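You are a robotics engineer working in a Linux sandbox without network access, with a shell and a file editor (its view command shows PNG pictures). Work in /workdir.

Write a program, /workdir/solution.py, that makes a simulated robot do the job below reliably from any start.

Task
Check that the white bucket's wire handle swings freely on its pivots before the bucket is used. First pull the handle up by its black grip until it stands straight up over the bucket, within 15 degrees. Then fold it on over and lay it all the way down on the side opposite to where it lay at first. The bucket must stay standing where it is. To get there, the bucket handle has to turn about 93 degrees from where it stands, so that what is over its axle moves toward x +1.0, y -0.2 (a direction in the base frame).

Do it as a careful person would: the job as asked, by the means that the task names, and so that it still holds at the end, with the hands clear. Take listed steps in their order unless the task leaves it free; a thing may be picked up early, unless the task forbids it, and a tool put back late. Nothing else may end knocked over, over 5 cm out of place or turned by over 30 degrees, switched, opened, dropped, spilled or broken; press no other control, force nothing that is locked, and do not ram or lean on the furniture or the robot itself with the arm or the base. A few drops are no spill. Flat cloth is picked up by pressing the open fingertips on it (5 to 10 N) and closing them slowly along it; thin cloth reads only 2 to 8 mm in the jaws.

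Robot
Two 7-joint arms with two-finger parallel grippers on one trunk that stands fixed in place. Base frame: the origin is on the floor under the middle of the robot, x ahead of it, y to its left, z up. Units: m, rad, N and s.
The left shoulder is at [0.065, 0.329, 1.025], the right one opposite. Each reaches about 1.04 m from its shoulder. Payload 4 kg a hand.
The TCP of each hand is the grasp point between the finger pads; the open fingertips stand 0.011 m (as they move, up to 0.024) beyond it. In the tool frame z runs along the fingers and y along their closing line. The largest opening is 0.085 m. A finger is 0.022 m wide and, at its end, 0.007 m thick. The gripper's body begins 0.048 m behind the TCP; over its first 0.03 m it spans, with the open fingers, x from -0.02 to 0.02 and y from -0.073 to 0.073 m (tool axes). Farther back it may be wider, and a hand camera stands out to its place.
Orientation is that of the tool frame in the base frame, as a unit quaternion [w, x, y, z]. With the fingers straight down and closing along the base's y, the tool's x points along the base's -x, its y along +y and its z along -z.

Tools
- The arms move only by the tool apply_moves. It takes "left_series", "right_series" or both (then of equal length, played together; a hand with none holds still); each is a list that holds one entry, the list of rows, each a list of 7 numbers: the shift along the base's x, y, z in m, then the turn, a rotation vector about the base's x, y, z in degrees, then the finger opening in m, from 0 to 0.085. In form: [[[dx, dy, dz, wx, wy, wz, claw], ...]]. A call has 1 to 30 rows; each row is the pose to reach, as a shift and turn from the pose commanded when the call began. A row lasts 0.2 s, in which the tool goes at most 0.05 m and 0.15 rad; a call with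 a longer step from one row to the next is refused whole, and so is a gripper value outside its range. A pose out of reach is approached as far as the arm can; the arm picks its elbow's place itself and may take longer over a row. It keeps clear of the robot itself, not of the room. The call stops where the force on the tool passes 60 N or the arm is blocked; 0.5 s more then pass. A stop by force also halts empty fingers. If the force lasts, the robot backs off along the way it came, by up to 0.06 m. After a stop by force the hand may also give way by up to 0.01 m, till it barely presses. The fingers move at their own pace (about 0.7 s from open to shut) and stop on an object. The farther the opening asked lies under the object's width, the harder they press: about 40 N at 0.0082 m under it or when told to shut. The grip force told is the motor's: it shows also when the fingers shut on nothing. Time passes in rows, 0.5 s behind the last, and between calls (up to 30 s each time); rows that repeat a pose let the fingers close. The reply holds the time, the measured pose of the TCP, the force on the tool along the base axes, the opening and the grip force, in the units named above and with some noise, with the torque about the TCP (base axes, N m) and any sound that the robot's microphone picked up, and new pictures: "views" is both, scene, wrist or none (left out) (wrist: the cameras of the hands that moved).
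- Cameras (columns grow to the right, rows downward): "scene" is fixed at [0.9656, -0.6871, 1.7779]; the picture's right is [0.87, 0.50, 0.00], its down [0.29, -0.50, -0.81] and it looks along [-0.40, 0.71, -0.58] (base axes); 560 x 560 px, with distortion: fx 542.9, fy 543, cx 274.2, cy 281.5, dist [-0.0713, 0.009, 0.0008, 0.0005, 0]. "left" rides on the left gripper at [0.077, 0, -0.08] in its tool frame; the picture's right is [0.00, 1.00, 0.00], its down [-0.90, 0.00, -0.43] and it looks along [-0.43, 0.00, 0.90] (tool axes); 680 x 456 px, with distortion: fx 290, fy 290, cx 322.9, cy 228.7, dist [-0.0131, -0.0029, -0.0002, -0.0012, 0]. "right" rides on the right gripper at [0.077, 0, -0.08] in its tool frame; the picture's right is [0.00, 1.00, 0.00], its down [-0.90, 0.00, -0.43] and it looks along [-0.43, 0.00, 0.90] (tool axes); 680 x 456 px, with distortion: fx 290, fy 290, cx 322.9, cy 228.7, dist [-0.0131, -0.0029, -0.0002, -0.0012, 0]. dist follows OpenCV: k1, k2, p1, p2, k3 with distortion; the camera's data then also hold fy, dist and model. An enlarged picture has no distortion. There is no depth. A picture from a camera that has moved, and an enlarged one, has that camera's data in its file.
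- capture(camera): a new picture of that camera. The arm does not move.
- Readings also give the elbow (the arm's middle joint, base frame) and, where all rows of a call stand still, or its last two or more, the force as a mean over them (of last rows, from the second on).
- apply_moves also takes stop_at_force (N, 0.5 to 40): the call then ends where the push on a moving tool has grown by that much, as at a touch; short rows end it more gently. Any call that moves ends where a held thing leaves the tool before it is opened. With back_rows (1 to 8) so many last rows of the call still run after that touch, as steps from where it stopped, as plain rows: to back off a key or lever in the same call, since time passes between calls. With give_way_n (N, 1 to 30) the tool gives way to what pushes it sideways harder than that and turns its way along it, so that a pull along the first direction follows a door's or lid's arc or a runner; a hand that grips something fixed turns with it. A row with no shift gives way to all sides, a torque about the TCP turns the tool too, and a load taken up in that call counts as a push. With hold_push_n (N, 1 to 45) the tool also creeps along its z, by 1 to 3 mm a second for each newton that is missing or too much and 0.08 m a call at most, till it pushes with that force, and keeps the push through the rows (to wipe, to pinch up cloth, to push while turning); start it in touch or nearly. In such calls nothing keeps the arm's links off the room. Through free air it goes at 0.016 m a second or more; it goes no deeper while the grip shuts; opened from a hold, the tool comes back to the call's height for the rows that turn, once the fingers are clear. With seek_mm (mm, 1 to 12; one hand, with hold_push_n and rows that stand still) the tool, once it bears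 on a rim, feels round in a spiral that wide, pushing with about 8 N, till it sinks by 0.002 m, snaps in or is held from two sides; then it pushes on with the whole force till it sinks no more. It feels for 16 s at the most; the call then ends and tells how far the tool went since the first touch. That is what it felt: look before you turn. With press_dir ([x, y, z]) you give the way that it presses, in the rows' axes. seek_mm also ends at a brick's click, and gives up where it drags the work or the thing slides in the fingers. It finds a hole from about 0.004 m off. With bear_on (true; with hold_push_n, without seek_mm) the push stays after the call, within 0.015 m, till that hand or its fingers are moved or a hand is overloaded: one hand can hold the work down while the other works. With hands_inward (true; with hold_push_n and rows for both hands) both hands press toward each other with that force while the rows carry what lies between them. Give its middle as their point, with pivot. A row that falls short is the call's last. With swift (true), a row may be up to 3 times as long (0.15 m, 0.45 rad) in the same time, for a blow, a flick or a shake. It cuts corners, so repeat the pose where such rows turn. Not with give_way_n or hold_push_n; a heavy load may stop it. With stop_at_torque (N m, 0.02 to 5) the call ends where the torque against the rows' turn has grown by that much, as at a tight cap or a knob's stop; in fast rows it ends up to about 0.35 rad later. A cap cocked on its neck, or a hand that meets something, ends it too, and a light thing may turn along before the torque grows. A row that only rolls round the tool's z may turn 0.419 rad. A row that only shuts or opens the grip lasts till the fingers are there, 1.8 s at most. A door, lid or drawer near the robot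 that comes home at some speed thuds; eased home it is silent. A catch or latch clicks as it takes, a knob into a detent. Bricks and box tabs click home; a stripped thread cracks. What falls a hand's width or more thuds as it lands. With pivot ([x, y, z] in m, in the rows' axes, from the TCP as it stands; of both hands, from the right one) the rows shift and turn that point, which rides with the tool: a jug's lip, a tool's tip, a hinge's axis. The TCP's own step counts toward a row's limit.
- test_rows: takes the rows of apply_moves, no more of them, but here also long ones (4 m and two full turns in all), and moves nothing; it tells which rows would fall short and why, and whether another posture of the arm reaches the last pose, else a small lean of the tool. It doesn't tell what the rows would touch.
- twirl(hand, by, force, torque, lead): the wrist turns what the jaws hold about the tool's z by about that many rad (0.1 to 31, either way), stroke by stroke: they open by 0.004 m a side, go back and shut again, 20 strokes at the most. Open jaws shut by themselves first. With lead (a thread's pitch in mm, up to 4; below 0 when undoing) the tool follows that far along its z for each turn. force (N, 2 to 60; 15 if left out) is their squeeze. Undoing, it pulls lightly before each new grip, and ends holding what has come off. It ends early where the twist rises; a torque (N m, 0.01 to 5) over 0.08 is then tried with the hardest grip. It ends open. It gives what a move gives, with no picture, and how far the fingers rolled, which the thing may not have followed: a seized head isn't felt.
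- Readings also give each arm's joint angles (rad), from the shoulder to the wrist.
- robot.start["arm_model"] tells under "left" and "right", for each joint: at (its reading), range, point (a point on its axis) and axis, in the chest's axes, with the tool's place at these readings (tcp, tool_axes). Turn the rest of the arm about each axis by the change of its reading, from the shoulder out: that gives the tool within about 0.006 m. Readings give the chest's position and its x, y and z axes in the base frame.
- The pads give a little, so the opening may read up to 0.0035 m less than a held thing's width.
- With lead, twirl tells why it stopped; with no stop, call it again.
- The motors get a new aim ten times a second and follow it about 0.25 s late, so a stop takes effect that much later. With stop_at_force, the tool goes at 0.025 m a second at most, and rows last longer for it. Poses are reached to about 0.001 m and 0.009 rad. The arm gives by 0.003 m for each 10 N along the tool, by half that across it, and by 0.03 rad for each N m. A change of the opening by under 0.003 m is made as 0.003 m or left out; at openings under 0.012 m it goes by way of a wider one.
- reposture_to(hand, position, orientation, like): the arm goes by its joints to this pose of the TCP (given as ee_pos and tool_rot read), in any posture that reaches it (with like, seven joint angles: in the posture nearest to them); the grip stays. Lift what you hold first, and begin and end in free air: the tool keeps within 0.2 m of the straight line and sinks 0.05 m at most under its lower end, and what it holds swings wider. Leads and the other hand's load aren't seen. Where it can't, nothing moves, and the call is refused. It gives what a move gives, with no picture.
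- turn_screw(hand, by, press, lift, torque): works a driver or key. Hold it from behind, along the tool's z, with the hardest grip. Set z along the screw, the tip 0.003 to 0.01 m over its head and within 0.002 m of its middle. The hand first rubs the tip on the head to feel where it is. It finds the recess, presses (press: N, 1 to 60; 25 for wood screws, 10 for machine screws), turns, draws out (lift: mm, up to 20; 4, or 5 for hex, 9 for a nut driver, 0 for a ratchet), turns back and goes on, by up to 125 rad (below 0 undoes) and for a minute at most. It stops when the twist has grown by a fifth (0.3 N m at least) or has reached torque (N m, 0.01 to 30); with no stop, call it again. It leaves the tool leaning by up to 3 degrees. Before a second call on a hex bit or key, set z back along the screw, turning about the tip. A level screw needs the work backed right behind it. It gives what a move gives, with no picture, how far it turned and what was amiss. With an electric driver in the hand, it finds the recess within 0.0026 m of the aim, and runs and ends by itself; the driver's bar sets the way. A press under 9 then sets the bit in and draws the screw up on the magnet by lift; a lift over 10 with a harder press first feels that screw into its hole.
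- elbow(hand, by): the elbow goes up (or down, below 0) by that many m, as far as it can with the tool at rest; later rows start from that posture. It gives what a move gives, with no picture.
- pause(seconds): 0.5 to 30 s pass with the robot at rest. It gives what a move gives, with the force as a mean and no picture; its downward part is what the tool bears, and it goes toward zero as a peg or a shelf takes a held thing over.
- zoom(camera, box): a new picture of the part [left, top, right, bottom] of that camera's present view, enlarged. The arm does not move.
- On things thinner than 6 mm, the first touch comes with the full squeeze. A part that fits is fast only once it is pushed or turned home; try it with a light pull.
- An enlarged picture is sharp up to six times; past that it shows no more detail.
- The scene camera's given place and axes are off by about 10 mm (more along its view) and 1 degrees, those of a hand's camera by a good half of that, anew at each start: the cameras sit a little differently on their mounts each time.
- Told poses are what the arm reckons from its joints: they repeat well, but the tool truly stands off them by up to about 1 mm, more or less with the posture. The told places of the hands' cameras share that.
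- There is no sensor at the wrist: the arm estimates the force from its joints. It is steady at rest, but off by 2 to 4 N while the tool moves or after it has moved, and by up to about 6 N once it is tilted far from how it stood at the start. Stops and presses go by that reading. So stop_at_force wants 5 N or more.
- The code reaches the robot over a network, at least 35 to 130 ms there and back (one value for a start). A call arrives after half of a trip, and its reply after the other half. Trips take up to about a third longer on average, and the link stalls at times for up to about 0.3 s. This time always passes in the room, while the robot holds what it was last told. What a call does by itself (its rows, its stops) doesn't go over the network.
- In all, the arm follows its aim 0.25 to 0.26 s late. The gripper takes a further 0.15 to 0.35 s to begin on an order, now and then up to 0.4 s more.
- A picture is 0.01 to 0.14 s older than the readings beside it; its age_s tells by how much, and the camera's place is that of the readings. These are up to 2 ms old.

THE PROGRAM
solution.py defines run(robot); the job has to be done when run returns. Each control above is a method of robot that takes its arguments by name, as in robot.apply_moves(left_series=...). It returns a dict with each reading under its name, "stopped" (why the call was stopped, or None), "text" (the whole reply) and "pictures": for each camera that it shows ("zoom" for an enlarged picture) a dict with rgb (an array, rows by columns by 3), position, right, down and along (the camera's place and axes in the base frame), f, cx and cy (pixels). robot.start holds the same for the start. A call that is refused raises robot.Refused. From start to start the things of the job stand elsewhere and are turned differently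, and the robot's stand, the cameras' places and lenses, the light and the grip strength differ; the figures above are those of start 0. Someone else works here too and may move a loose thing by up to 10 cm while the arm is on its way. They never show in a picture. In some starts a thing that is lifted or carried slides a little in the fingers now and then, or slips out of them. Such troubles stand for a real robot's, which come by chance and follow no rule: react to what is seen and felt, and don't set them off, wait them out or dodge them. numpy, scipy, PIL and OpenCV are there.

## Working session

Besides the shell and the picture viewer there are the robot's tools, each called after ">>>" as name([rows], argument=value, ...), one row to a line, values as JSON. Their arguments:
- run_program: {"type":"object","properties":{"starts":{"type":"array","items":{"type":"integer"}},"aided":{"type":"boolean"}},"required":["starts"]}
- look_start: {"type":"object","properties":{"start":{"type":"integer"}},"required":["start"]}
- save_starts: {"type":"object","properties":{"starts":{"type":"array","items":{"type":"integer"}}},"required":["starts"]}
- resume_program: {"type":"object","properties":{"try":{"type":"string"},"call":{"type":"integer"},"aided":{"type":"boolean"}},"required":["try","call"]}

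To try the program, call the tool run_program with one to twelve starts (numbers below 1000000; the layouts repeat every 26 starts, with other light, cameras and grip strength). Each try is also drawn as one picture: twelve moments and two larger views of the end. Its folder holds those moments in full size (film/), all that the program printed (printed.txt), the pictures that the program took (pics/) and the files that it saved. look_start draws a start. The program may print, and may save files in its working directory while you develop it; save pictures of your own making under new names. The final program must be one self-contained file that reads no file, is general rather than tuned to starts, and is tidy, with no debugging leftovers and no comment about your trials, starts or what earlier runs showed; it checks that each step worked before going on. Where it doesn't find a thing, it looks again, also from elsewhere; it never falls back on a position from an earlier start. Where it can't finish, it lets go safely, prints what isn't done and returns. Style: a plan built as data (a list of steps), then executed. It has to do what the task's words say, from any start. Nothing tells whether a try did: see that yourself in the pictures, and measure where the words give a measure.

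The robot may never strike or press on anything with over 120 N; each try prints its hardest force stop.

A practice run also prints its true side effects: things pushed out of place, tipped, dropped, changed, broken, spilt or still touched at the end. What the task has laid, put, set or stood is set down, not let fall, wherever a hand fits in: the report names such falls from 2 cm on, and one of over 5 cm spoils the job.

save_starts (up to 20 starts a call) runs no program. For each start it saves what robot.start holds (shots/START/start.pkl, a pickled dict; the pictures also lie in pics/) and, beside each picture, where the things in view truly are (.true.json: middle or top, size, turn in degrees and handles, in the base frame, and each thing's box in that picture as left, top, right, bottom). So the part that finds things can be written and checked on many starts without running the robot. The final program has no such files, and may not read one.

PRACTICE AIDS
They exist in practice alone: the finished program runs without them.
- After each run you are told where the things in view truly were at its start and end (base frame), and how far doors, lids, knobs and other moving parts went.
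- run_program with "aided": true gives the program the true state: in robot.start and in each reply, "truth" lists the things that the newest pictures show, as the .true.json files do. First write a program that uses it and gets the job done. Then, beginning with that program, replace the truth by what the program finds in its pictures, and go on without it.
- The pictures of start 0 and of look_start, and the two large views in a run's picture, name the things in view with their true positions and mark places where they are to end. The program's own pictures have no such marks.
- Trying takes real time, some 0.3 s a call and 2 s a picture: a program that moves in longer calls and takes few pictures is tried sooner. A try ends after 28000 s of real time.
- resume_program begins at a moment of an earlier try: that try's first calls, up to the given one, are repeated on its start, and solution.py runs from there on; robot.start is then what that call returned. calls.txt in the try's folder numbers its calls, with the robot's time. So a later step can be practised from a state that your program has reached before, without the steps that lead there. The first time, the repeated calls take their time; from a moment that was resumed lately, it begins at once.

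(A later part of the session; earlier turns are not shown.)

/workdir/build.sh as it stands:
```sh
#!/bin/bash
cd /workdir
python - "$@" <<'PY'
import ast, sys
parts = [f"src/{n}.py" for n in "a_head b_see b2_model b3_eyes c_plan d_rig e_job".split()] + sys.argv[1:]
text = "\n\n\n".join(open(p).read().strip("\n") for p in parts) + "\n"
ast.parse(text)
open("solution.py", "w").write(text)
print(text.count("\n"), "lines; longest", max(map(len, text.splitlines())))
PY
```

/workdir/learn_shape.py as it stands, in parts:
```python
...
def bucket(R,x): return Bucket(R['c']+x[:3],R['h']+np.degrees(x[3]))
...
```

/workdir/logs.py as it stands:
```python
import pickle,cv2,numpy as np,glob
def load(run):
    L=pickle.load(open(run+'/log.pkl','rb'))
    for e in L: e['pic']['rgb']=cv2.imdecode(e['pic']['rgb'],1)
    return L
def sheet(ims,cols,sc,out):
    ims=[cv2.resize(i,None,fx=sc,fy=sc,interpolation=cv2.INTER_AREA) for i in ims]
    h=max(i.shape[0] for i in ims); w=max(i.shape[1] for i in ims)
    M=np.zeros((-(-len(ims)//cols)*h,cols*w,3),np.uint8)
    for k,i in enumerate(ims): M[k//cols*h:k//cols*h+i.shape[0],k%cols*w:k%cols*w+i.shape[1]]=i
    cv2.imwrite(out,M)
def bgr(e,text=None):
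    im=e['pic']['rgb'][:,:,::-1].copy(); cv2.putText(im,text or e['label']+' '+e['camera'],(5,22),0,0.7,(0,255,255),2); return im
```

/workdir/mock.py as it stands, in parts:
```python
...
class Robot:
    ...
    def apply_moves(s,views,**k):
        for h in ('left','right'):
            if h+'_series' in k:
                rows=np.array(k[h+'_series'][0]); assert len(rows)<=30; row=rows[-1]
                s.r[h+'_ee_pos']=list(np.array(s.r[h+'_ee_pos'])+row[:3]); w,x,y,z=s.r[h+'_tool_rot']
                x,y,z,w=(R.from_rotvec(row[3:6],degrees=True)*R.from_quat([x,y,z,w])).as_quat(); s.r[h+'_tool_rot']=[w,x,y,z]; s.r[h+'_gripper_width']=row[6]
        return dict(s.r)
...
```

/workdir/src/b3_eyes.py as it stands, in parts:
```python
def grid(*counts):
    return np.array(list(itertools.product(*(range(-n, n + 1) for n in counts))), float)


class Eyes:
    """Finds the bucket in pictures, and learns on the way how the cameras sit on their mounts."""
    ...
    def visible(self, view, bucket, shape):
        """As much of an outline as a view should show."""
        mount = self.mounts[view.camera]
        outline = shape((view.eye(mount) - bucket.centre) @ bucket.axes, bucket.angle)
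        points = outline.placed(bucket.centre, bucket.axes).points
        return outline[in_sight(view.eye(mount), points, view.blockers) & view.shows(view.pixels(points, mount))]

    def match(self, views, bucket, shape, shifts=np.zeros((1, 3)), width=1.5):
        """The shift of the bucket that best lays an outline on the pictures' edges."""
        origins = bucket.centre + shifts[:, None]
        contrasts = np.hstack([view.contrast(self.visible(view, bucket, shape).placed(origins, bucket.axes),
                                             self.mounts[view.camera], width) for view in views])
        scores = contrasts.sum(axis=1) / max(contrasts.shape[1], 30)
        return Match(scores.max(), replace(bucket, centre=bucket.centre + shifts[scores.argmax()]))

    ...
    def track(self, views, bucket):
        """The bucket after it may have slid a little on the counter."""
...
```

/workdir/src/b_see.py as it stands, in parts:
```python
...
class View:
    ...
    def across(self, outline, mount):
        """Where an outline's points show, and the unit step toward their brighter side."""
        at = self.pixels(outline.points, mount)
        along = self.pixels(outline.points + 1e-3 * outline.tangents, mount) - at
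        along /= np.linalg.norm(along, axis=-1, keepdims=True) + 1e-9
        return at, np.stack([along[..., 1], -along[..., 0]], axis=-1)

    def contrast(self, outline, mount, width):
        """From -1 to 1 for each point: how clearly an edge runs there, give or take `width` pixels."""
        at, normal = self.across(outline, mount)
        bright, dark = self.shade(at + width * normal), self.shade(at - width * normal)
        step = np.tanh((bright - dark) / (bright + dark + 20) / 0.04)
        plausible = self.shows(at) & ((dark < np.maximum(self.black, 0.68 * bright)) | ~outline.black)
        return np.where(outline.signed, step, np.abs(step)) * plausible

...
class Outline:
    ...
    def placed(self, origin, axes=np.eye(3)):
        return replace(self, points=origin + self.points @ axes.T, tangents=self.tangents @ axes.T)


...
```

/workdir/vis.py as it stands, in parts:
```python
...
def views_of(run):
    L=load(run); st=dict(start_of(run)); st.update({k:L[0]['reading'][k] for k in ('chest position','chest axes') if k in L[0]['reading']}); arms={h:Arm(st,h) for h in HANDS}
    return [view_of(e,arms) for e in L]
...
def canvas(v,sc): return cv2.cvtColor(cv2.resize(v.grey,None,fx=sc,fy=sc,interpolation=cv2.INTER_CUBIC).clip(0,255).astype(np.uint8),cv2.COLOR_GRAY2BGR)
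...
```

>>> resume_program(try="032_start2062", call=71, aided=true)

```text
start 2062: the program ran to its end; ended at 165 s after 4 calls; force stops 0; side effects: pail/bail is still touched; picture: runs/035_start2062/film.png
truly, at the start (base frame, m): bucket handle middle [0.619, -0.01, 1.138], turned to 93.0 degrees (shut 93.0, open -93.0); bucket middle [0.748, -0.04, 1.032], turned -103.0 degrees
truly, at the end (base frame, m): bucket handle middle [0.732, -0.037, 1.278], turned to 0.5 degrees (shut 93.0, open -93.0); bucket middle [0.733, -0.037, 1.032], turned -103.0 degrees; vibrating plate middle [0.97, -0.36, 0.989], slid to 0.0 (shut -0.002, open 0.005)
truly, parts that move: bucket handle turns from 93 (shut) to -93 (open) degrees: 93 at the start, 0.4 to 93 on the way, 0.5 at the end; vibrating plate slides from -2 (shut) to 5 (open) mm: 0 at the start, 0 to 0 on the way, 0 at the end
start 157.7 0.0204 5.1 [-1.1, -2.5, -2.3] None
clock: 157.7
left_ee_pos: [0.7247, -0.035, 1.2936]
left_tool_rot: [0.417, 0.665, 0.525, 0.329]
left_contact_force: [-1.1, -2.5, -2.3]
left_wrist_torque: [0.17, -0.55, 0.42]
left_gripper_width: 0.0204
left_finger_force: 5.1
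left_joint angles: [0.251, 0.557, -0.819, 1.025, -1.908, -0.895, 0.616]
left_elbow: [0.273, 0.2831, 1.385]
right_ee_pos: [0.7529, -0.294, 1.3498]
right_tool_rot: [-0.605, 0.724, -0.255, 0.214]
right_contact_force: [1.6, 3.2, -0.8]
right_wrist_torque: [-0.17, 0.11, 0.36]
right_
pause 159.2 0.0204 5.0 [-1.0, -2.3, -2.6] None
same 160.6 0.0204 5.4 [-1.0, -2.2, -2.5] None
open 162.5 0.026 0.1 [-1.3, -2.9, -3.2] None
pinch 164.7 0.0204 3.9 [-1.1, -3.0, -3.7] None
```

```bash
cd /workdir && ls runs | head -20; for r in 001 002 004 005 006 007 008 009; do for d in runs/${r}_*; do echo "== $d"; cut -c1-200 $d/printed.txt | head -30; done; done
```

```text
003_start3
004_start3
005_start4
006_start4
007_start4
008_start4
009_start4
010_start4
011_start4
012_start0
012_start1
013_start0
013_start1
014_start0
014_start1
015_start0
015_start1
016_start10
016_start12
016_start13
== runs/001_*
== runs/002_*
== runs/004_start3
Traceback (most recent call last):
  File "solution.py", line 82, in run
    H.repost(G(-3)+u*0.12+UP*0.02,R)
    ~~~~~~~~^^^^^^^^^^^^^^^^^^^^^^^^
  File "solution.py", line 56, in repost
    if q is None: q=s.best(p,R)
                    ~~~~~~^^^^^
  File "solution.py", line 54, in best
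    return best[1]
           ~~~~^^^
TypeError: 'NoneType' object is not subscriptable
== runs/005_start4
repost [ 0.941  0.422 -0.355  2.125 -1.292 -1.544 -0.939] 10.1 None [0.4879, 0.028, 1.1578] F [2.4, 1.3, -1.7] w 0.0852 0.1 [0.93, 0.422, -0.367, 2.128, -1.285, -1.55, -0.941] [('bucket handle', 93.0,
pre 11.6 None [0.5479, 0.0312, 1.1549] F [0.7, 2.2, 0.1] w 0.0852 0.1 [0.824, 0.459, -0.307, 2.063, -1.161, -1.433, -0.934] [('bucket handle', 93.0, [0.621, 0.036, 1.138], None), ('bucket', None, [0.7
in 12.9 None [0.603, 0.0349, 1.155] F [1.7, 0.9, -0.4] w 0.0852 0.1 [0.737, 0.497, -0.26, 1.977, -1.065, -1.326, -0.92] [('bucket handle', 93.0, [0.621, 0.036, 1.138], None), ('bucket', None, [0.753, 
touch 14.3 None [0.6027, 0.035, 1.173] F [1.9, 2.2, -2.0] w 0.0852 0.0 [0.733, 0.461, -0.264, 1.958, -1.084, -1.297, -0.873] [('bucket handle', 92.3, [0.62, 0.036, 1.14], None), ('bucket', None, [0.75
scoop 17.4 None [0.6164, 0.0353, 1.227] F [2.2, 1.1, -4.2] w 0.0852 0.1 [0.705, 0.38, -0.26, 1.857, -1.134, -1.189, -0.714] [('bucket handle', 82.8, [0.631, 0.037, 1.19], None), ('bucket', None, [0.74
narrow 20.4 None [0.6158, 0.0358, 1.1966] F [-0.3, 2.1, -2.5] w 0.0256 0.4 [0.714, 0.431, -0.255, 1.899, -1.101, -1.234, -0.794] [('bucket handle', 83.0, [0.642, 0.038, 1.19], None), ('bucket', None, 
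close 22.6 None [0.6165, 0.0359, 1.1958] F [1.8, 2.2, -3.3] w 0.0204 3.5 [0.714, 0.431, -0.253, 1.899, -1.103, -1.232, -0.794] [('bucket handle', 83.1, [0.643, 0.038, 1.191], None), ('bucket', None, [
lift 25.0 None [0.648, 0.0374, 1.2479] F [0.9, 0.3, -2.8] w 0.0204 4.0 [0.548, 0.326, -0.346, 1.424, -1.864, -0.946, 0.101] [('bucket handle', 82.5, [0.672, 0.039, 1.234], None), ('bucket', None, [0.7
open 29.0 None [0.6482, 0.0376, 1.2474] F [-1.6, 0.6, -0.5] w 0.0604 0.6 [0.548, 0.328, -0.344, 1.428, -1.859, -0.946, 0.099] [('bucket handle', 86.8, [0.656, 0.037, 1.22], None), ('bucket', None, [0.
out 30.6 None [0.5755, 0.0331, 1.2792] F [1.9, 0.5, -0.9] w 0.0604 0.4 [0.623, 0.213, -0.393, 1.478, -1.909, -1.08, 0.11] [('bucket handle', 40.2, [0.584, 0.033, 1.247], None), ('bucket', None, [0.669
wait 35.2 None [0.5755, 0.033, 1.2789] F [1.6, 0.5, -0.8] w 0.0604 0.5 [0.623, 0.215, -0.393, 1.477, -1.909, -1.082, 0.108] [('bucket handle', 40.3, [0.583, 0.033, 1.246], None), ('bucket', None, [0.6
== runs/006_start4
repost [ 0.632  0.26  -0.676  1.933 -1.545 -1.337 -0.524] 9.9 None [0.4876, 0.0275, 1.1873] F [1.8, 0.9, -0.5] w 0.0852 0.1 [0.625, 0.26, -0.684, 1.93, -1.546, -1.337, -0.524] [('bucket handle', 93.0,
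pre 11.3 None [0.5542, 0.0315, 1.1738] F [-0.5, 0.7, -1.0] w 0.0852 0.1 [0.538, 0.333, -0.616, 1.88, -1.436, -1.215, -0.524] [('bucket handle', 93.0, [0.621, 0.036, 1.138], None), ('bucket', None, [0.
in 12.5 None [0.6087, 0.0353, 1.1589] F [0.7, 1.1, 0.2] w 0.0852 0.1 [0.48, 0.41, -0.564, 1.819, -1.347, -1.131, -0.532] [('bucket handle', 93.0, [0.621, 0.036, 1.138], None), ('bucket', None, [0.753,
touch 13.7 None [0.6108, 0.0353, 1.1702] F [0.9, 1.9, -1.3] w 0.0852 0.1 [0.475, 0.396, -0.565, 1.798, -1.365, -1.117, -0.497] [('bucket handle', 93.0, [0.621, 0.036, 1.138], None), ('bucket', None, [
scoop 16.9 None [0.6128, 0.0357, 1.2028] F [0.0, 0.7, -1.7] w 0.0852 0.1 [0.461, 0.356, -0.572, 1.733, -1.431, -1.091, -0.386] [('bucket handle', 80.8, [0.622, 0.036, 1.166], None), ('bucket', None, [
scoop 21.4 None [0.6294, 0.0367, 1.248] F [-0.1, 0.8, -1.8] w 0.0852 0.0 [0.433, 0.332, -0.572, 1.606, -1.515, -1.051, -0.216] [('bucket handle', 61.7, [0.637, 0.037, 1.208], None), ('bucket', None, [
lower 22.8 None [0.6265, 0.0363, 1.2352] F [0.6, 1.0, 0.6] w 0.0852 0.0 [0.44, 0.339, -0.569, 1.641, -1.491, -1.056, -0.264] [('bucket handle', 67.1, [0.631, 0.037, 1.197], None), ('bucket', None, [0.
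scoop 27.0 None [0.6817, 0.0397, 1.3018] F [0.6, 0.7, -1.1] w 0.0852 0.0 [0.387, 0.382, -0.565, 1.36, -1.611, -0.995, 0.033] [('bucket handle', 32.0, [0.683, 0.04, 1.258], None), ('bucket', None, [0.7
lower 28.2 None [0.6796, 0.0397, 1.2889] F [1.6, 1.6, -0.5] w 0.0852 0.1 [0.391, 0.382, -0.557, 1.4, -1.585, -0.99, -0.016] [('bucket handle', 38.7, [0.67, 0.039, 1.249], None), ('bucket', None, [0.75
wait 30.8 None [0.6798, 0.0398, 1.289] F [1.6, 1.4, -0.7] w 0.0852 0.0 [0.391, 0.382, -0.557, 1.398, -1.585, -0.99, -0.016] [('bucket handle', 38.6, [0.67, 0.039, 1.249], None), ('bucket', None, [0.75
== runs/007_start4
repost [ 0.632  0.26  -0.676  1.933 -1.545 -1.337 -0.524] 9.8 None [0.4877, 0.0277, 1.188] F [2.4, 0.6, -1.0] w 0.0852 0.1 [0.625, 0.257, -0.682, 1.932, -1.546, -1.332, -0.52] [('bucket handle', 93.0,
pre 11.7 None [0.5344, 0.0301, 1.1372] F [0.4, 1.0, -0.8] w 0.028 0.0 [0.7, 0.532, -0.531, 2.089, -1.145, -1.588, -0.939] [('bucket handle', 93.0, [0.621, 0.036, 1.138], None), ('bucket', None, [0.753
in 13.0 None [0.5882, 0.0339, 1.1375] F [1.1, 0.9, 0.5] w 0.028 0.1 [0.616, 0.56, -0.48, 2.011, -1.044, -1.48, -0.911] [('bucket handle', 93.0, [0.621, 0.036, 1.138], None), ('bucket', None, [0.753, 0
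close 14.8 None [0.5881, 0.0338, 1.1387] F [1.5, 2.2, 2.0] w 0.0208 3.3 [0.616, 0.559, -0.478, 2.012, -1.042, -1.48, -0.911] [('bucket handle', 93.0, [0.621, 0.036, 1.138], None), ('bucket', None, [0.
lift 18.0 None [0.598, 0.0343, 1.1998] F [0.8, 2.1, -2.1] w 0.0208 3.7 [0.579, 0.44, -0.489, 1.92, -1.098, -1.349, -0.745] [('bucket handle', 68.4, [0.631, 0.036, 1.194], None), ('bucket', None, [0.75
lift 23.5 None [0.6849, 0.0399, 1.2905] F [-0.2, 0.6, 1.2] w 0.0204 3.3 [0.37, 0.414, -0.592, 1.215, -1.834, -1.042, 0.272] [('bucket handle', 21.2, [0.709, 0.041, 1.269], None), ('bucket', None, [0.7
lift 24.7 None [0.6901, 0.0402, 1.2925] F [-0.6, 0.0, -0.6] w 0.0204 3.5 [0.365, 0.428, -0.599, 1.176, -1.859, -1.051, 0.307] [('bucket handle', 19.1, [0.713, 0.041, 1.271], None), ('bucket', None, [0
open 27.7 None [0.6912, 0.0401, 1.2916] F [1.4, 0.4, -1.1] w 0.0404 0.1 [0.363, 0.433, -0.6, 1.164, -1.869, -1.058, 0.321] [('bucket handle', 24.8, [0.701, 0.04, 1.266], None), ('bucket', None, [0.757
close 29.3 None [0.6903, 0.0405, 1.2912] F [1.4, 1.2, 0.4] w 0.0204 4.0 [0.363, 0.431, -0.602, 1.168, -1.871, -1.058, 0.321] [('bucket handle', 18.2, [0.709, 0.041, 1.271], None), ('bucket', None, [0.
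lift 30.6 None [0.7028, 0.041, 1.2961] F [0.8, -0.1, -1.3] w 0.0204 4.3 [0.36, 0.473, -0.621, 1.054, -1.925, -1.103, 0.433] [('bucket handle', 12.4, [0.72, 0.041, 1.275], None), ('bucket', None, [0.74
open 33.5 None [0.7035, 0.041, 1.2959] F [0.3, 1.3, -0.7] w 0.0404 0.7 [0.36, 0.475, -0.62, 1.054, -1.925, -1.101, 0.431] [('bucket handle', 18.1, [0.708, 0.041, 1.271], None), ('bucket', None, [0.749
close 35.3 None [0.7031, 0.0412, 1.2952] F [1.5, 1.1, 0.1] w 0.0204 3.2 [0.36, 0.473, -0.62, 1.056, -1.925, -1.101, 0.431] [('bucket handle', 11.3, [0.717, 0.041, 1.275], None), ('bucket', None, [0.74
lift 36.5 None [0.7132, 0.0419, 1.2986] F [-0.9, 0.8, -2.1] w 0.0204 2.7 [0.36, 0.511, -0.634, 0.956, -1.965, -1.143, 0.515] [('bucket handle', 4.6, [0.727, 0.042, 1.277], None), ('bucket', None, [0.7
open 39.6 None [0.7141, 0.0415, 1.2984] F [0.2, 0.4, -0.2] w 0.0404 0.1 [0.36, 0.508, -0.63, 0.969, -1.957, -1.133, 0.501] [('bucket handle', 4.5, [0.727, 0.041, 1.277], None), ('bucket', None, [0.737
close 41.7 None [0.713, 0.0416, 1.2983] F [0.7, 0.2, -0.3] w 0.0204 2.9 [0.36, 0.506, -0.63, 0.974, -1.957, -1.133, 0.497] [('bucket handle', 4.5, [0.727, 0.041, 1.277], None), ('bucket', None, [0.737
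lift 43.7 None [0.7239, 0.0419, 1.2997] F [-0.5, -0.2, -3.1] w 0.0204 3.0 [0.363, 0.548, -0.644, 0.867, -1.993, -1.178, 0.581] [('bucket handle', 0.0, [0.737, 0.042, 1.278], None), ('bucket', None, [0
open 47.4 None [0.7244, 0.0423, 1.2997] F [0.3, -0.9, -0.9] w 0.0404 0.0 [0.363, 0.55, -0.646, 0.866, -1.993, -1.178, 0.581] [('bucket handle', -2.6, [0.738, 0.042, 1.278], None), ('bucket', None, [0.
close 49.0 None [0.7231, 0.0424, 1.301] F [-0.4, 0.4, 1.1] w 0.0204 2.3 [0.363, 0.548, -0.646, 0.866, -1.993, -1.18, 0.583] [('bucket handle', -2.6, [0.738, 0.042, 1.278], None), ('bucket', None, [0.7
lift 51.0 None [0.7371, 0.0433, 1.3011] F [0.6, 0.8, -1.6] w 0.0204 2.9 [0.384, 0.609, -0.656, 0.719, -2.019, -1.248, 0.688] [('bucket handle', -6.2, [0.751, 0.042, 1.277], None), ('bucket', None, [0.
open 54.8 None [0.7381, 0.0437, 1.301] F [1.0, 1.3, -0.6] w 0.0404 0.2 [0.384, 0.611, -0.656, 0.716, -2.019, -1.248, 0.689] [('bucket handle', -93.0, [0.877, 0.049, 1.138], None), ('bucket', None, [0.
close 56.4 None [0.7367, 0.0423, 1.3014] F [1.1, 0.1, 0.2] w 0.0192 0.0 [0.386, 0.609, -0.656, 0.717, -2.019, -1.25, 0.688] [('bucket handle', -93.0, [0.877, 0.049, 1.138], None), ('bucket', None, [0.
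out 58.6 None [0.6938, 0.04, 1.3302] F [0.3, 0.6, -0.1] w 0.0504 0.0 [0.41, 0.534, -0.67, 0.749, -2.028, -1.318, 0.677] [('bucket handle', -93.0, [0.877, 0.049, 1.138], None), ('bucket', None, [0.744,
wait 63.2 None [0.6939, 0.0403, 1.3306] F [0.4, 0.5, -0.2] w 0.0504 0.2 [0.41, 0.534, -0.668, 0.747, -2.028, -1.318, 0.677] [('bucket handle', -93.0, [0.877, 0.049, 1.138], None), ('bucket', None, [0.
push 69.8 None [0.7692, 0.0449, 1.2911] F [1.8, 1.4, 0.1] w 0.0 19.9 [0.415, 0.545, -0.387, 1.379, -1.114, -0.918, -0.398] [('bucket handle', -93.0, [0.877, 0.049, 1.138], None), ('bucket', None, [0.7
wait 72.5 None [0.7692, 0.0449, 1.2911] F [2.0, 1.8, 0.1] w 0.0 20.3 [0.415, 0.545, -0.387, 1.381, -1.112, -0.918, -0.4] [('bucket handle', -93.0, [0.877, 0.049, 1.138], None), ('bucket', None, [0.744
== runs/008_start4
repost [ 0.632  0.26  -0.676  1.933 -1.545 -1.337 -0.524] 9.8 None [0.4877, 0.0277, 1.188] F [2.4, 0.6, -1.0] w 0.0852 0.1 [0.625, 0.257, -0.682, 1.932, -1.546, -1.332, -0.52] [('bucket handle', 93.0,
pre 11.7 None [0.5344, 0.0301, 1.1372] F [0.4, 1.0, -0.8] w 0.028 0.0 [0.7, 0.532, -0.531, 2.089, -1.145, -1.588, -0.939] [('bucket handle', 93.0, [0.621, 0.036, 1.138], None), ('bucket', None, [0.753
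in 13.0 None [0.5882, 0.0339, 1.1375] F [1.1, 0.9, 0.5] w 0.028 0.1 [0.616, 0.56, -0.48, 2.011, -1.044, -1.48, -0.911] [('bucket handle', 93.0, [0.621, 0.036, 1.138], None), ('bucket', None, [0.753, 0
close 14.8 None [0.588, 0.0339, 1.1388] F [1.5, 2.2, 1.8] w 0.0208 3.8 [0.616, 0.559, -0.478, 2.012, -1.042, -1.48, -0.911] [('bucket handle', 93.0, [0.621, 0.036, 1.138], None), ('bucket', None, [0.7
lift 17.8 None [0.5961, 0.0342, 1.1957] F [0.2, 0.7, -1.3] w 0.0208 3.7 [0.583, 0.447, -0.49, 1.93, -1.094, -1.361, -0.761] [('bucket handle', 70.2, [0.629, 0.036, 1.19], None), ('bucket', None, [0.75
deeper 21.4 None [0.6069, 0.0355, 1.1946] F [1.0, 2.1, 0.5] w 0.0204 3.9 [0.569, 0.457, -0.48, 1.913, -1.079, -1.34, -0.757] [('bucket handle', 70.6, [0.628, 0.036, 1.189], None), ('bucket', None, [0.
lift 60 25.2 None [0.6705, 0.0389, 1.2743] F [-0.2, 0.6, -1.4] w 0.0204 3.2 [0.412, 0.372, -0.536, 1.442, -1.593, -0.988, -0.047] [('bucket handle', 30.6, [0.687, 0.039, 1.259], None), ('bucket', None
lift 90 28.2 None [0.7442, 0.0438, 1.2954] F [0.1, 1.5, 0.2] w 0.0204 3.4 [0.346, 0.557, -0.625, 0.923, -1.925, -1.089, 0.515] [('bucket handle', 1.2, [0.752, 0.043, 1.278], None), ('bucket', None, [0
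lift 105 30.0 None [0.7822, 0.0459, 1.2911] F [0.1, 0.8, 1.6] w 0.0204 3.8 [0.351, 0.646, -0.623, 0.784, -1.925, -1.086, 0.597] [('bucket handle', -12.9, [0.785, 0.045, 1.275], None), ('bucket', None,
lift 120 31.9 None [0.8172, 0.0482, 1.2779] F [3.2, 0.2, 3.6] w 0.02 4.1 [0.354, 0.73, -0.621, 0.672, -1.92, -1.066, 0.654] [('bucket handle', -26.8, [0.815, 0.046, 1.264], None), ('bucket', None, [0.
lift 135 33.7 None [0.8476, 0.0502, 1.2527] F [1.6, 1.3, 1.7] w 0.0204 2.6 [0.353, 0.805, -0.618, 0.602, -1.911, -1.035, 0.682] [('bucket handle', -43.6, [0.841, 0.048, 1.241], None), ('bucket', None,
lift 150 36.2 None [0.8702, 0.0513, 1.2233] F [-0.7, 1.6, -1.7] w 0.0204 3.2 [0.342, 0.859, -0.609, 0.59, -1.894, -0.988, 0.665] [('bucket handle', -58.7, [0.862, 0.049, 1.214], None), ('bucket', None
lift 160 37.7 None [0.8813, 0.0521, 1.2001] F [0.7, 0.3, -0.1] w 0.0204 3.0 [0.332, 0.883, -0.599, 0.614, -1.876, -0.949, 0.628] [('bucket handle', -69.0, [0.872, 0.05, 1.193], None), ('bucket', None,
repost [-0.379  0.586 -0.726  1.282 -0.717  0.425 -0.372] 45.0 None [0.7832, -0.1244, 1.2283] F [1.2, -0.9, -0.6] w 0.0852 0.1 [-0.377, 0.586, -0.726, 1.278, -0.698, 0.424, -0.396] [('bucket handle', 
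look 45.8 None [0.7825, -0.1243, 1.2281] F [-0.5, 0.6, -1.1] w 0.0852 0.1 [-0.379, 0.585, -0.728, 1.279, -0.7, 0.424, -0.394] [('bucket handle', -69.0, [0.872, 0.05, 1.193], None), ('bucket', None, [0
look 47.1 None [0.8113, -0.0999, 1.2144] F [1.3, -1.0, 0.1] w 0.0852 0.1 [-0.272, 0.653, -0.667, 1.192, -0.663, 0.405, -0.428] [('bucket handle', -69.0, [0.872, 0.05, 1.193], None), ('bucket', None, [
look 49.9 None [0.7829, -0.1246, 1.2583] F [-0.4, -1.0, -0.6] w 0.0852 0.0 [-0.003, 0.562, -0.424, 0.815, 0.056, 0.93, 0.232] [('bucket handle', -69.0, [0.873, 0.05, 1.193], None), ('bucket', None, [0
look 51.6 None [0.8533, -0.0625, 1.2457] F [-0.1, -0.5, -0.1] w 0.0852 0.1 [0.232, 0.908, -0.333, 0.159, 0.138, 1.213, 0.195] [('bucket handle', -69.0, [0.873, 0.05, 1.193], None), ('bucket', None, [0
== runs/009_start4
repost [-0.193  1.021 -0.133  0.491 -1.252  1.253 -0.124] 46.0 None [0.859, -0.1659, 1.213] F [1.6, 1.1, -0.3] w 0.0852 0.0 [-0.201, 1.026, -0.173, 0.482, -1.215, 1.248, -0.138] [('bucket handle', -69
near 47.3 None [0.8627, -0.0981, 1.2011] F [0.8, -0.2, -0.2] w 0.0852 0.1 [-0.11, 1.007, -0.188, 0.565, -1.216, 1.126, -0.096] [('bucket handle', -69.0, [0.873, 0.05, 1.193], None), ('bucket', None, [
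r=0.142 49.8 None [0.8452, -0.0766, 1.2026] F [1.6, 0.0, 0.2] w 0.0852 0.1 [-0.098, 0.935, -0.215, 0.714, -1.237, 1.063, -0.024] [('bucket handle', -69.1, [0.873, 0.05, 1.192], None), ('bucket', None,
r=0.140 50.8 None [0.844, -0.0749, 1.2032] F [2.2, 0.0, -0.7] w 0.0852 0.1 [-0.098, 0.93, -0.215, 0.723, -1.237, 1.058, -0.023] [('bucket handle', -69.0, [0.873, 0.05, 1.193], None), ('bucket', None, 
r=0.138 51.8 None [0.8428, -0.0737, 1.2026] F [1.5, 0.0, -2.1] w 0.0852 0.4 [-0.096, 0.927, -0.216, 0.733, -1.239, 1.054, -0.016] [('bucket handle', -69.1, [0.872, 0.05, 1.192], None), ('bucket', None
r=0.136 52.9 None [0.8417, -0.0724, 1.2026] F [0.2, -0.9, -0.8] w 0.0852 0.1 [-0.094, 0.923, -0.218, 0.738, -1.239, 1.051, -0.014] [('bucket handle', -69.0, [0.873, 0.051, 1.193], None), ('bucket', No
r=0.134 53.9 None [0.8401, -0.0711, 1.2026] F [0.5, -1.0, 0.0] w 0.0852 0.1 [-0.094, 0.918, -0.218, 0.747, -1.239, 1.047, -0.01] [('bucket handle', -69.0, [0.873, 0.051, 1.193], None), ('bucket', None
r=0.132 54.9 None [0.8391, -0.0698, 1.2024] F [1.5, -1.7, -0.4] w 0.0852 0.8 [-0.094, 0.915, -0.22, 0.756, -1.241, 1.044, -0.005] [('bucket handle', -69.1, [0.872, 0.051, 1.192], None), ('bucket', Non
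r=0.130 55.9 None [0.8385, -0.0682, 1.2021] F [1.9, -1.7, -0.1] w 0.0852 0.7 [-0.093, 0.913, -0.222, 0.763, -1.243, 1.038, -0.003] [('bucket handle', -68.9, [0.873, 0.052, 1.193], None), ('bucket', No
back 58.3 None [0.8567, -0.091, 1.202] F [1.6, 0.5, -1.2] w 0.0852 0.0 [-0.108, 0.981, -0.202, 0.618, -1.216, 1.103, -0.073] [('bucket handle', -69.1, [0.872, 0.051, 1.192], None), ('bucket', None, [0cut: 'runs/001_*/printed.txt': No such file or directory
cut: 'runs/002_*/printed.txt': No such file or directory
```

```bash
cd /workdir && cat > src/z_exp.py <<'EOF'
def run(robot):
    hand = "left"
    last = robot.start
    def go(dz, opening, n):
        t = go.t
        r = robot.apply_moves(views="none", left_series=[[[0, 0, dz, 0, 0, 0, opening]] * n])
        go.t = r["clock"]
        return "%.1f/%.4f/%.0f" % (r["clock"] - t, r[hand + "_gripper_width"], r[hand + "_finger_force"]), r[hand + "_finger_force"]
    go.t = last["clock"]
    for k in range(150):
        a, f = go(-0.0028, 0.019, 6)
        b, g = go(0.0005, 0.019, 2)
        c, h = go(-0.0005, 0.019, 2)
        d, _ = go(0.0028, 0.026, 5)
        if max(f, g, h) > 9 or k % 15 == 0:
            print(k, a, b, c, d)
EOF
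./build.sh src/z_exp.py
```

```text
1008 lines; longest 132
```

>>> resume_program(try="032_start2062", call=69, aided=true)

```text
start 2062: the program ran to its end; ended at 933 s after 600 calls; force stops 0; side effects: pail was pushed out of place; pail/bail is still touched; picture: runs/036_start2062/film.png
truly, at the start (base frame, m): bucket handle middle [0.619, -0.01, 1.138], turned to 93.0 degrees (shut 93.0, open -93.0); bucket middle [0.748, -0.04, 1.032], turned -103.0 degrees
truly, at the end (base frame, m): bucket handle middle [0.593, -0.005, 1.235], turned to 47.3 degrees (shut 93.0, open -93.0); bucket middle [0.688, -0.028, 1.032], turned -103.0 degrees; vibrating plate middle [0.97, -0.36, 0.989], slid to 0.0 (shut -0.002, open 0.005)
truly, parts that move: bucket handle turns from 93 (shut) to -93 (open) degrees: 93 at the start, 47.3 to 93 on the way, 47.3 at the end; vibrating plate slides from -2 (shut) to 5 (open) mm: 0 at the start, 0 to 0 on the way, 0 at the end
0 1.7/0.0204/5 1.0/0.0204/5 0.9/0.0204/5 1.6/0.0260/0
15 1.7/0.0200/3 1.0/0.0200/4 0.9/0.0200/4 1.6/0.0256/1
30 1.7/0.0192/0 1.0/0.0192/0 0.9/0.0192/0 1.6/0.0260/0
45 1.8/0.0192/1 0.9/0.0192/0 1.0/0.0192/0 1.5/0.0260/0
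60 1.8/0.0192/0 0.9/0.0192/0 1.0/0.0188/0 1.5/0.0260/0
75 1.8/0.0188/0 0.9/0.0188/1 1.0/0.0188/0 1.5/0.0260/0
90 1.8/0.0188/0 0.9/0.0188/0 1.0/0.0188/1 1.5/0.0260/0
105 1.8/0.0188/0 0.9/0.0188/0 1.0/0.0188/1 1.6/0.0256/0
120 1.8/0.0196/0 0.9/0.0196/0 1.0/0.0196/0 1.5/0.0264/0
135 1.8/0.0204/4 0.9/0.0204/3 1.0/0.0204/4 1.5/0.0260/0
```

```bash
cd /workdir && python - <<'EOF'
exec(open('vis.py').read())
L=load('runs/032_start2062')
ims=[bgr(e,"%s %s t%.0f"%(e['label'],e['camera'],e['reading']['clock'])) for e in L if (147<e['reading']['clock']<160 or 259<e['reading']['clock']<260) and e['camera']!='right']
sheet(ims,2,1,'pics/ov.png')
for e in L:
    if e['camera']=='left' and 147<e['reading']['clock']<160: print(e['reading'].get('text'))
EOF
```

```text
clock: 147.5
left_ee_pos: [0.6316, -0.0134, 1.2741]
left_tool_rot: [0.552, 0.554, 0.441, 0.439]
left_contact_force: [-1.2, -3.8, -4.2]
left_wrist_torque: [-0.2, -0.73, 0.48]
left_gripper_width: 0.0853
left_finger_force: 0.1
left_joint angles: [0.278, 0.342, -0.675, 1.805, -0.911, -0.916, -0.635]
left_elbow: [0.194, 0.299, 1.4218]
right_ee_pos: [0.7534, -0.2942, 1.35]
right_tool_rot: [-0.605, 0.723, -0.255, 0.215]
right_contact_force: [2.8, 2.9, -1.1]
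right_wrist_torque: [-0.02, 0.26, 0.55]
right_gripper_width: 0.0853
right_finger_force: 0.1
right_joint angles: [-0.609, 0.62, -0.518, 0.908, -1.03, 1.127, -0.201]
right_elbow: [0.2551, -0.4729, 1.3689]
left joints allow a turn about the tool's z of: [3.84, -4.538]
chest position: [-0.0, -0.0, 1.0247]
chest axes: [[1.0, 0.0, 0.0], [0.0, 1.0, 0.0], [0.0, 0.0, 1.0]]
clock: 158.8
left_ee_pos: [0.7251, -0.0356, 1.294]
left_tool_rot: [0.416, 0.664, 0.527, 0.329]
left_contact_force: [-0.4, -3.6, -7.9]
left_wrist_torque: [0.01, -0.48, 0.29]
left_gripper_width: 0.0204
left_finger_force: 43.2
left_joint angles: [0.267, 0.552, -0.791, 1.021, -1.925, -0.892, 0.618]
left_elbow: [0.2711, 0.2801, 1.385]
right_ee_pos: [0.7535, -0.2941, 1.3501]
right_tool_rot: [-0.605, 0.723, -0.255, 0.215]
right_contact_force: [2.3, 2.0, -2.4]
right_wrist_torque: [0.03, 0.01, 0.5]
right_gripper_width: 0.0853
right_finger_force: 0.0
right_joint angles: [-0.609, 0.618, -0.518, 0.908, -1.03, 1.127, -0.201]
right_elbow: [0.254, -0.4731, 1.3689]
left joints allow a turn about the tool's z of: [2.443, -3.84]
chest position: [0.0001, -0.0, 1.0247]
chest axes: [[1.0, 0.0, -0.0001], [0.0, 1.0, 0.0], [0.0001, 0.0, 1.0]]
```

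View /workdir/pics/ov.png

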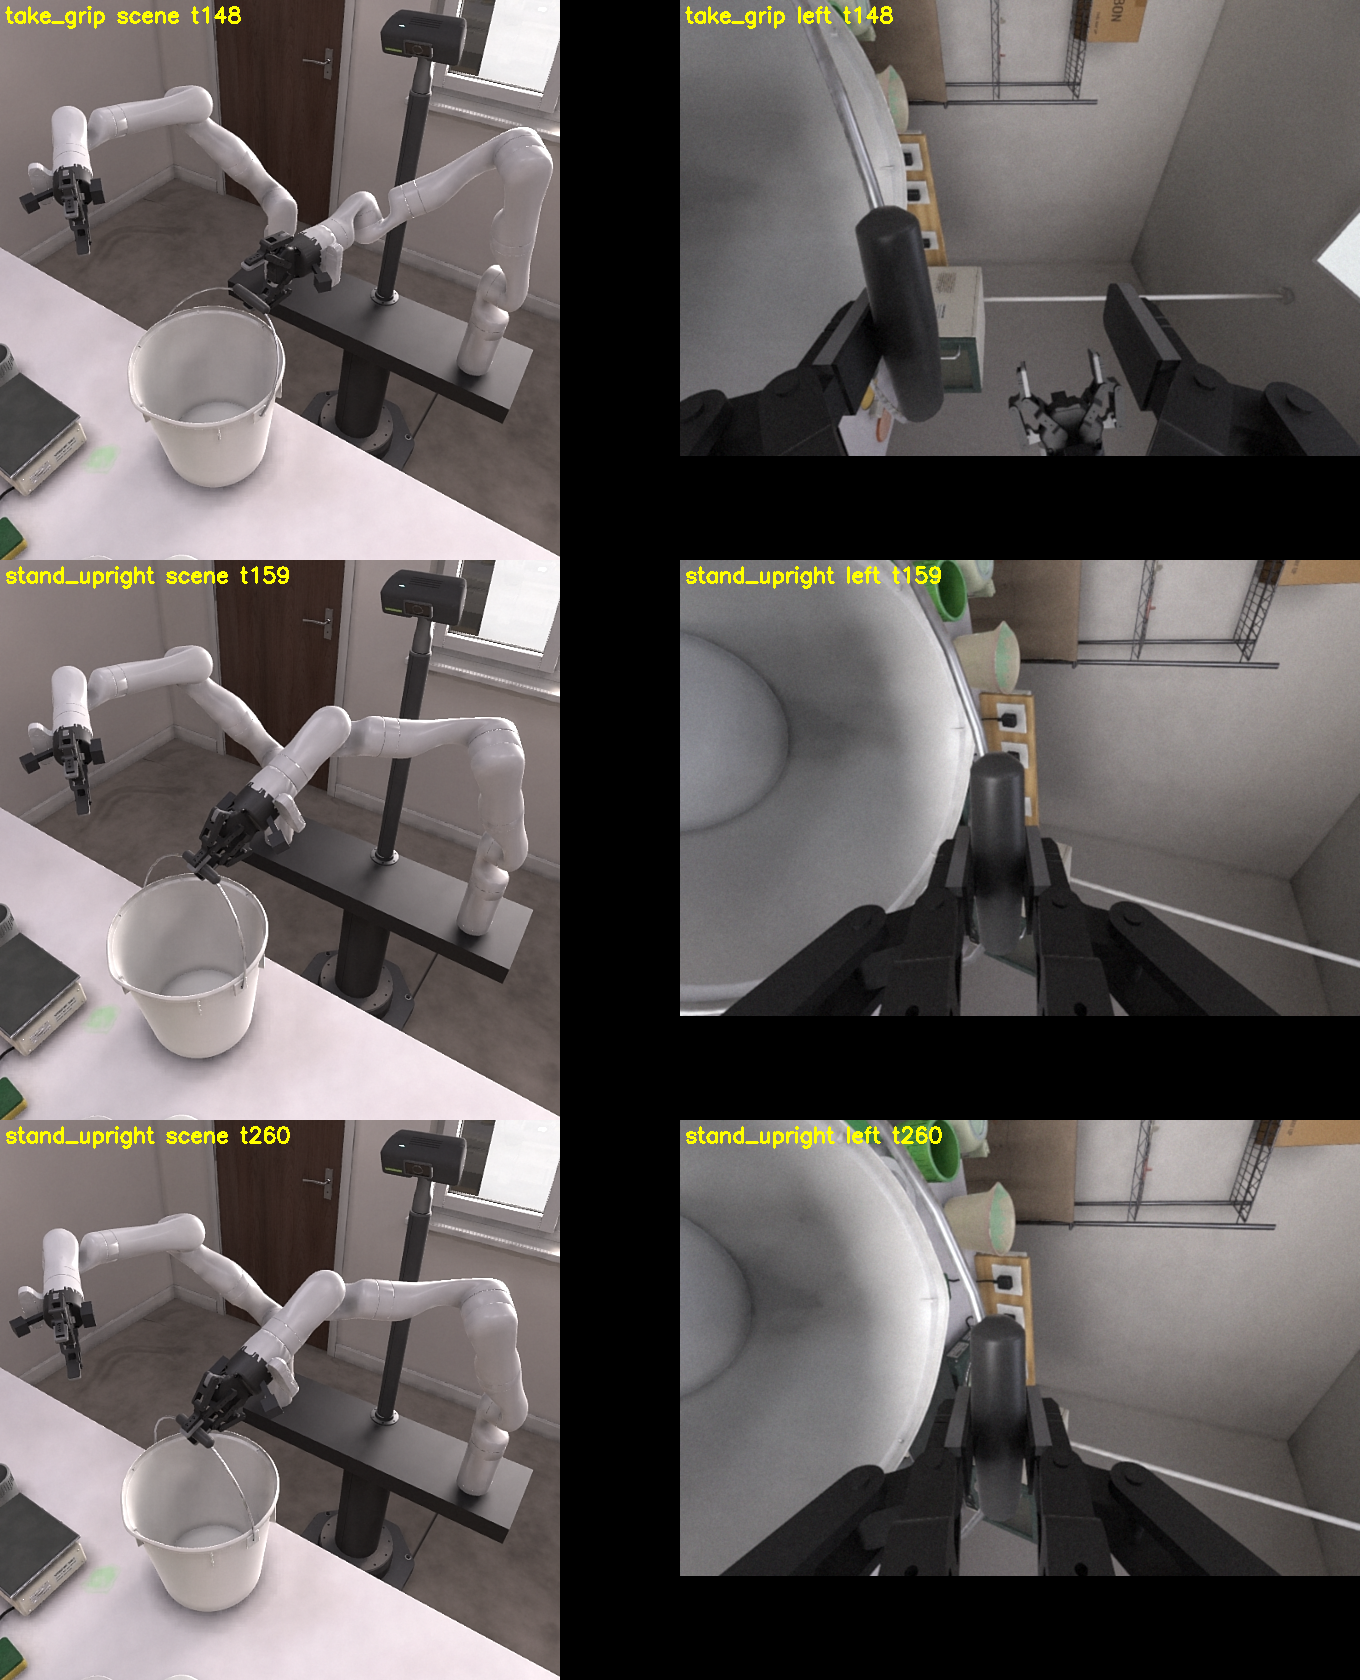

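```bash
cd /workdir && cat > src/z_exp.py <<'EOF'
def run(robot):
    hand = "left"
    def go(dz, opening, n, dx=0.0):
        t = go.t
        r = robot.apply_moves(views="none", left_series=[[[dx, 0, dz, 0, 0, 0, opening]] * n])
        go.t = r["clock"]
        return "%.1f/%.4f/%.1f" % (r["clock"] - t, r[hand + "_gripper_width"], r[hand + "_finger_force"])
    go.t = robot.start["clock"]
    for asked in (0.0202, 0.020, 0.0197, 0.0194, 0.019, 0.0187, 0.0184, 0.018, 0.0175, 0.017, 0.016, 0.014):
        print(asked, go(-0.0028, asked, 6), go(0.0005, asked, 2), go(-0.0005, asked, 2), go(0.0028, 0.026, 6, -0.001))
EOF
./build.sh src/z_exp.py
```

```text
1002 lines; longest 120
```

>>> resume_program(try="032_start2062", call=69, aided=true)

```text
start 2062: the program ran to its end; ended at 217 s after 48 calls; force stops 0; side effects: pail/bail is still touched; picture: runs/037_start2062/film.png
truly, at the start (base frame, m): bucket handle middle [0.619, -0.01, 1.138], turned to 93.0 degrees (shut 93.0, open -93.0); bucket middle [0.748, -0.04, 1.032], turned -103.0 degrees
truly, at the end (base frame, m): bucket handle middle [0.618, -0.01, 1.234], turned to 48.2 degrees (shut 93.0, open -93.0); bucket middle [0.715, -0.033, 1.032], turned -103.0 degrees; vibrating plate middle [0.97, -0.36, 0.989], slid to 0.0 (shut -0.002, open 0.005)
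truly, parts that move: bucket handle turns from 93 (shut) to -93 (open) degrees: 93 at the start, 47.7 to 93 on the way, 48.2 at the end; vibrating plate slides from -2 (shut) to 5 (open) mm: 0 at the start, 0 to 0 on the way, 0 at the end
0.0202 1.7/0.0208/0.2 1.0/0.0208/0.1 0.9/0.0208/0.4 1.8/0.0256/0.5
0.02 1.7/0.0204/1.4 1.0/0.0204/1.2 0.9/0.0204/1.1 1.8/0.0264/0.3
0.0197 1.7/0.0204/0.0 1.0/0.0204/1.0 0.9/0.0204/1.0 1.8/0.0264/0.0
0.0194 1.8/0.0204/2.8 0.9/0.0204/2.6 1.0/0.0204/2.5 1.7/0.0260/0.0
0.019 1.8/0.0204/3.5 0.9/0.0204/3.5 1.0/0.0204/3.5 1.7/0.0260/0.4
0.0187 2.3/0.0204/5.3 1.0/0.0204/5.1 0.9/0.0204/5.8 1.8/0.0260/0.1
0.0184 1.7/0.0204/7.1 1.0/0.0204/6.8 0.9/0.0204/7.1 1.8/0.0256/0.3
0.018 1.7/0.0204/8.4 1.0/0.0204/7.8 0.9/0.0204/8.3 1.8/0.0256/0.0
0.0175 1.8/0.0204/11.8 0.9/0.0204/11.4 1.0/0.0204/11.8 1.7/0.0264/0.3
0.017 1.8/0.0204/16.4 0.9/0.0204/16.7 1.0/0.0204/16.5 1.7/0.0264/0.5
0.016 1.8/0.0204/20.4 0.9/0.0204/20.1 1.0/0.0204/20.6 1.7/0.0264/0.0
0.014 1.8/0.0200/33.1 0.9/0.0200/33.0 1.0/0.0200/33.4 1.8/0.0260/0.2
```

```bash
cd /workdir && cat > meas.py <<'EOF'
exec(open('vis.py').read())
ims=[]
for r,lab in [a.split(':') for a in sys.argv[1:]]:
    r='runs/'+r; V=views_of(r); eyes=Eyes(); eyes.mounts=pickle.load(open(f'{r}/mounts.pkl','rb'))
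    g=[v for v in V if v.label==lab][-3:]; T=g[0].truth; b=eyes.track(g,T).bucket
    for v in g:
        mm=eyes.match([v],b,grip_outline,grid(2,2,0)*0.0012,width=2); m=eyes.mounts[v.camera]
        O=eyes.visible(v,mm.bucket,grip_outline).placed(mm.bucket.centre,b.axes); print(r,v.camera,len(O.points),mm.score)
        sc=3; im=canvas(v,sc)
        if len(O.points):
            c=v.contrast(O,m,2); at,n=v.across(O,m)
            for a,s in zip(at,c): cv2.circle(im,tuple(np.round((a+.5)*sc-.5).astype(int)),2,(0,255,0) if s>.5 else (0,0,255) if s<-.2 else (0,255,255),-1)
            lo=np.maximum(0,(at.min(0)-40)*sc).astype(int); hi=((at.max(0)+40)*sc).astype(int); im=im[lo[1]:hi[1],lo[0]:hi[0]]
        f=560/max(im.shape[:2]); ims.append(cv2.resize(im,None,fx=f,fy=f,interpolation=cv2.INTER_AREA))
sheet(ims,3,1,'pics/ov.png')
EOF
python meas.py 032_start2057:hand_over 032_start2055:lay_down 031_start2028:lay_down
```

```text
runs/032_start2057 scene 32 0.40886667
runs/032_start2057 left 48 0.44168302
runs/032_start2057 right 38 0.50701374
runs/032_start2055 scene 25 0.33333188
runs/032_start2055 left 33 0.7147271
runs/032_start2055 right 0 0.0
runs/031_start2028 scene 26 0.39998972
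runs/031_start2028 left 0 0.0
runs/031_start2028 right 35 0.771428
```

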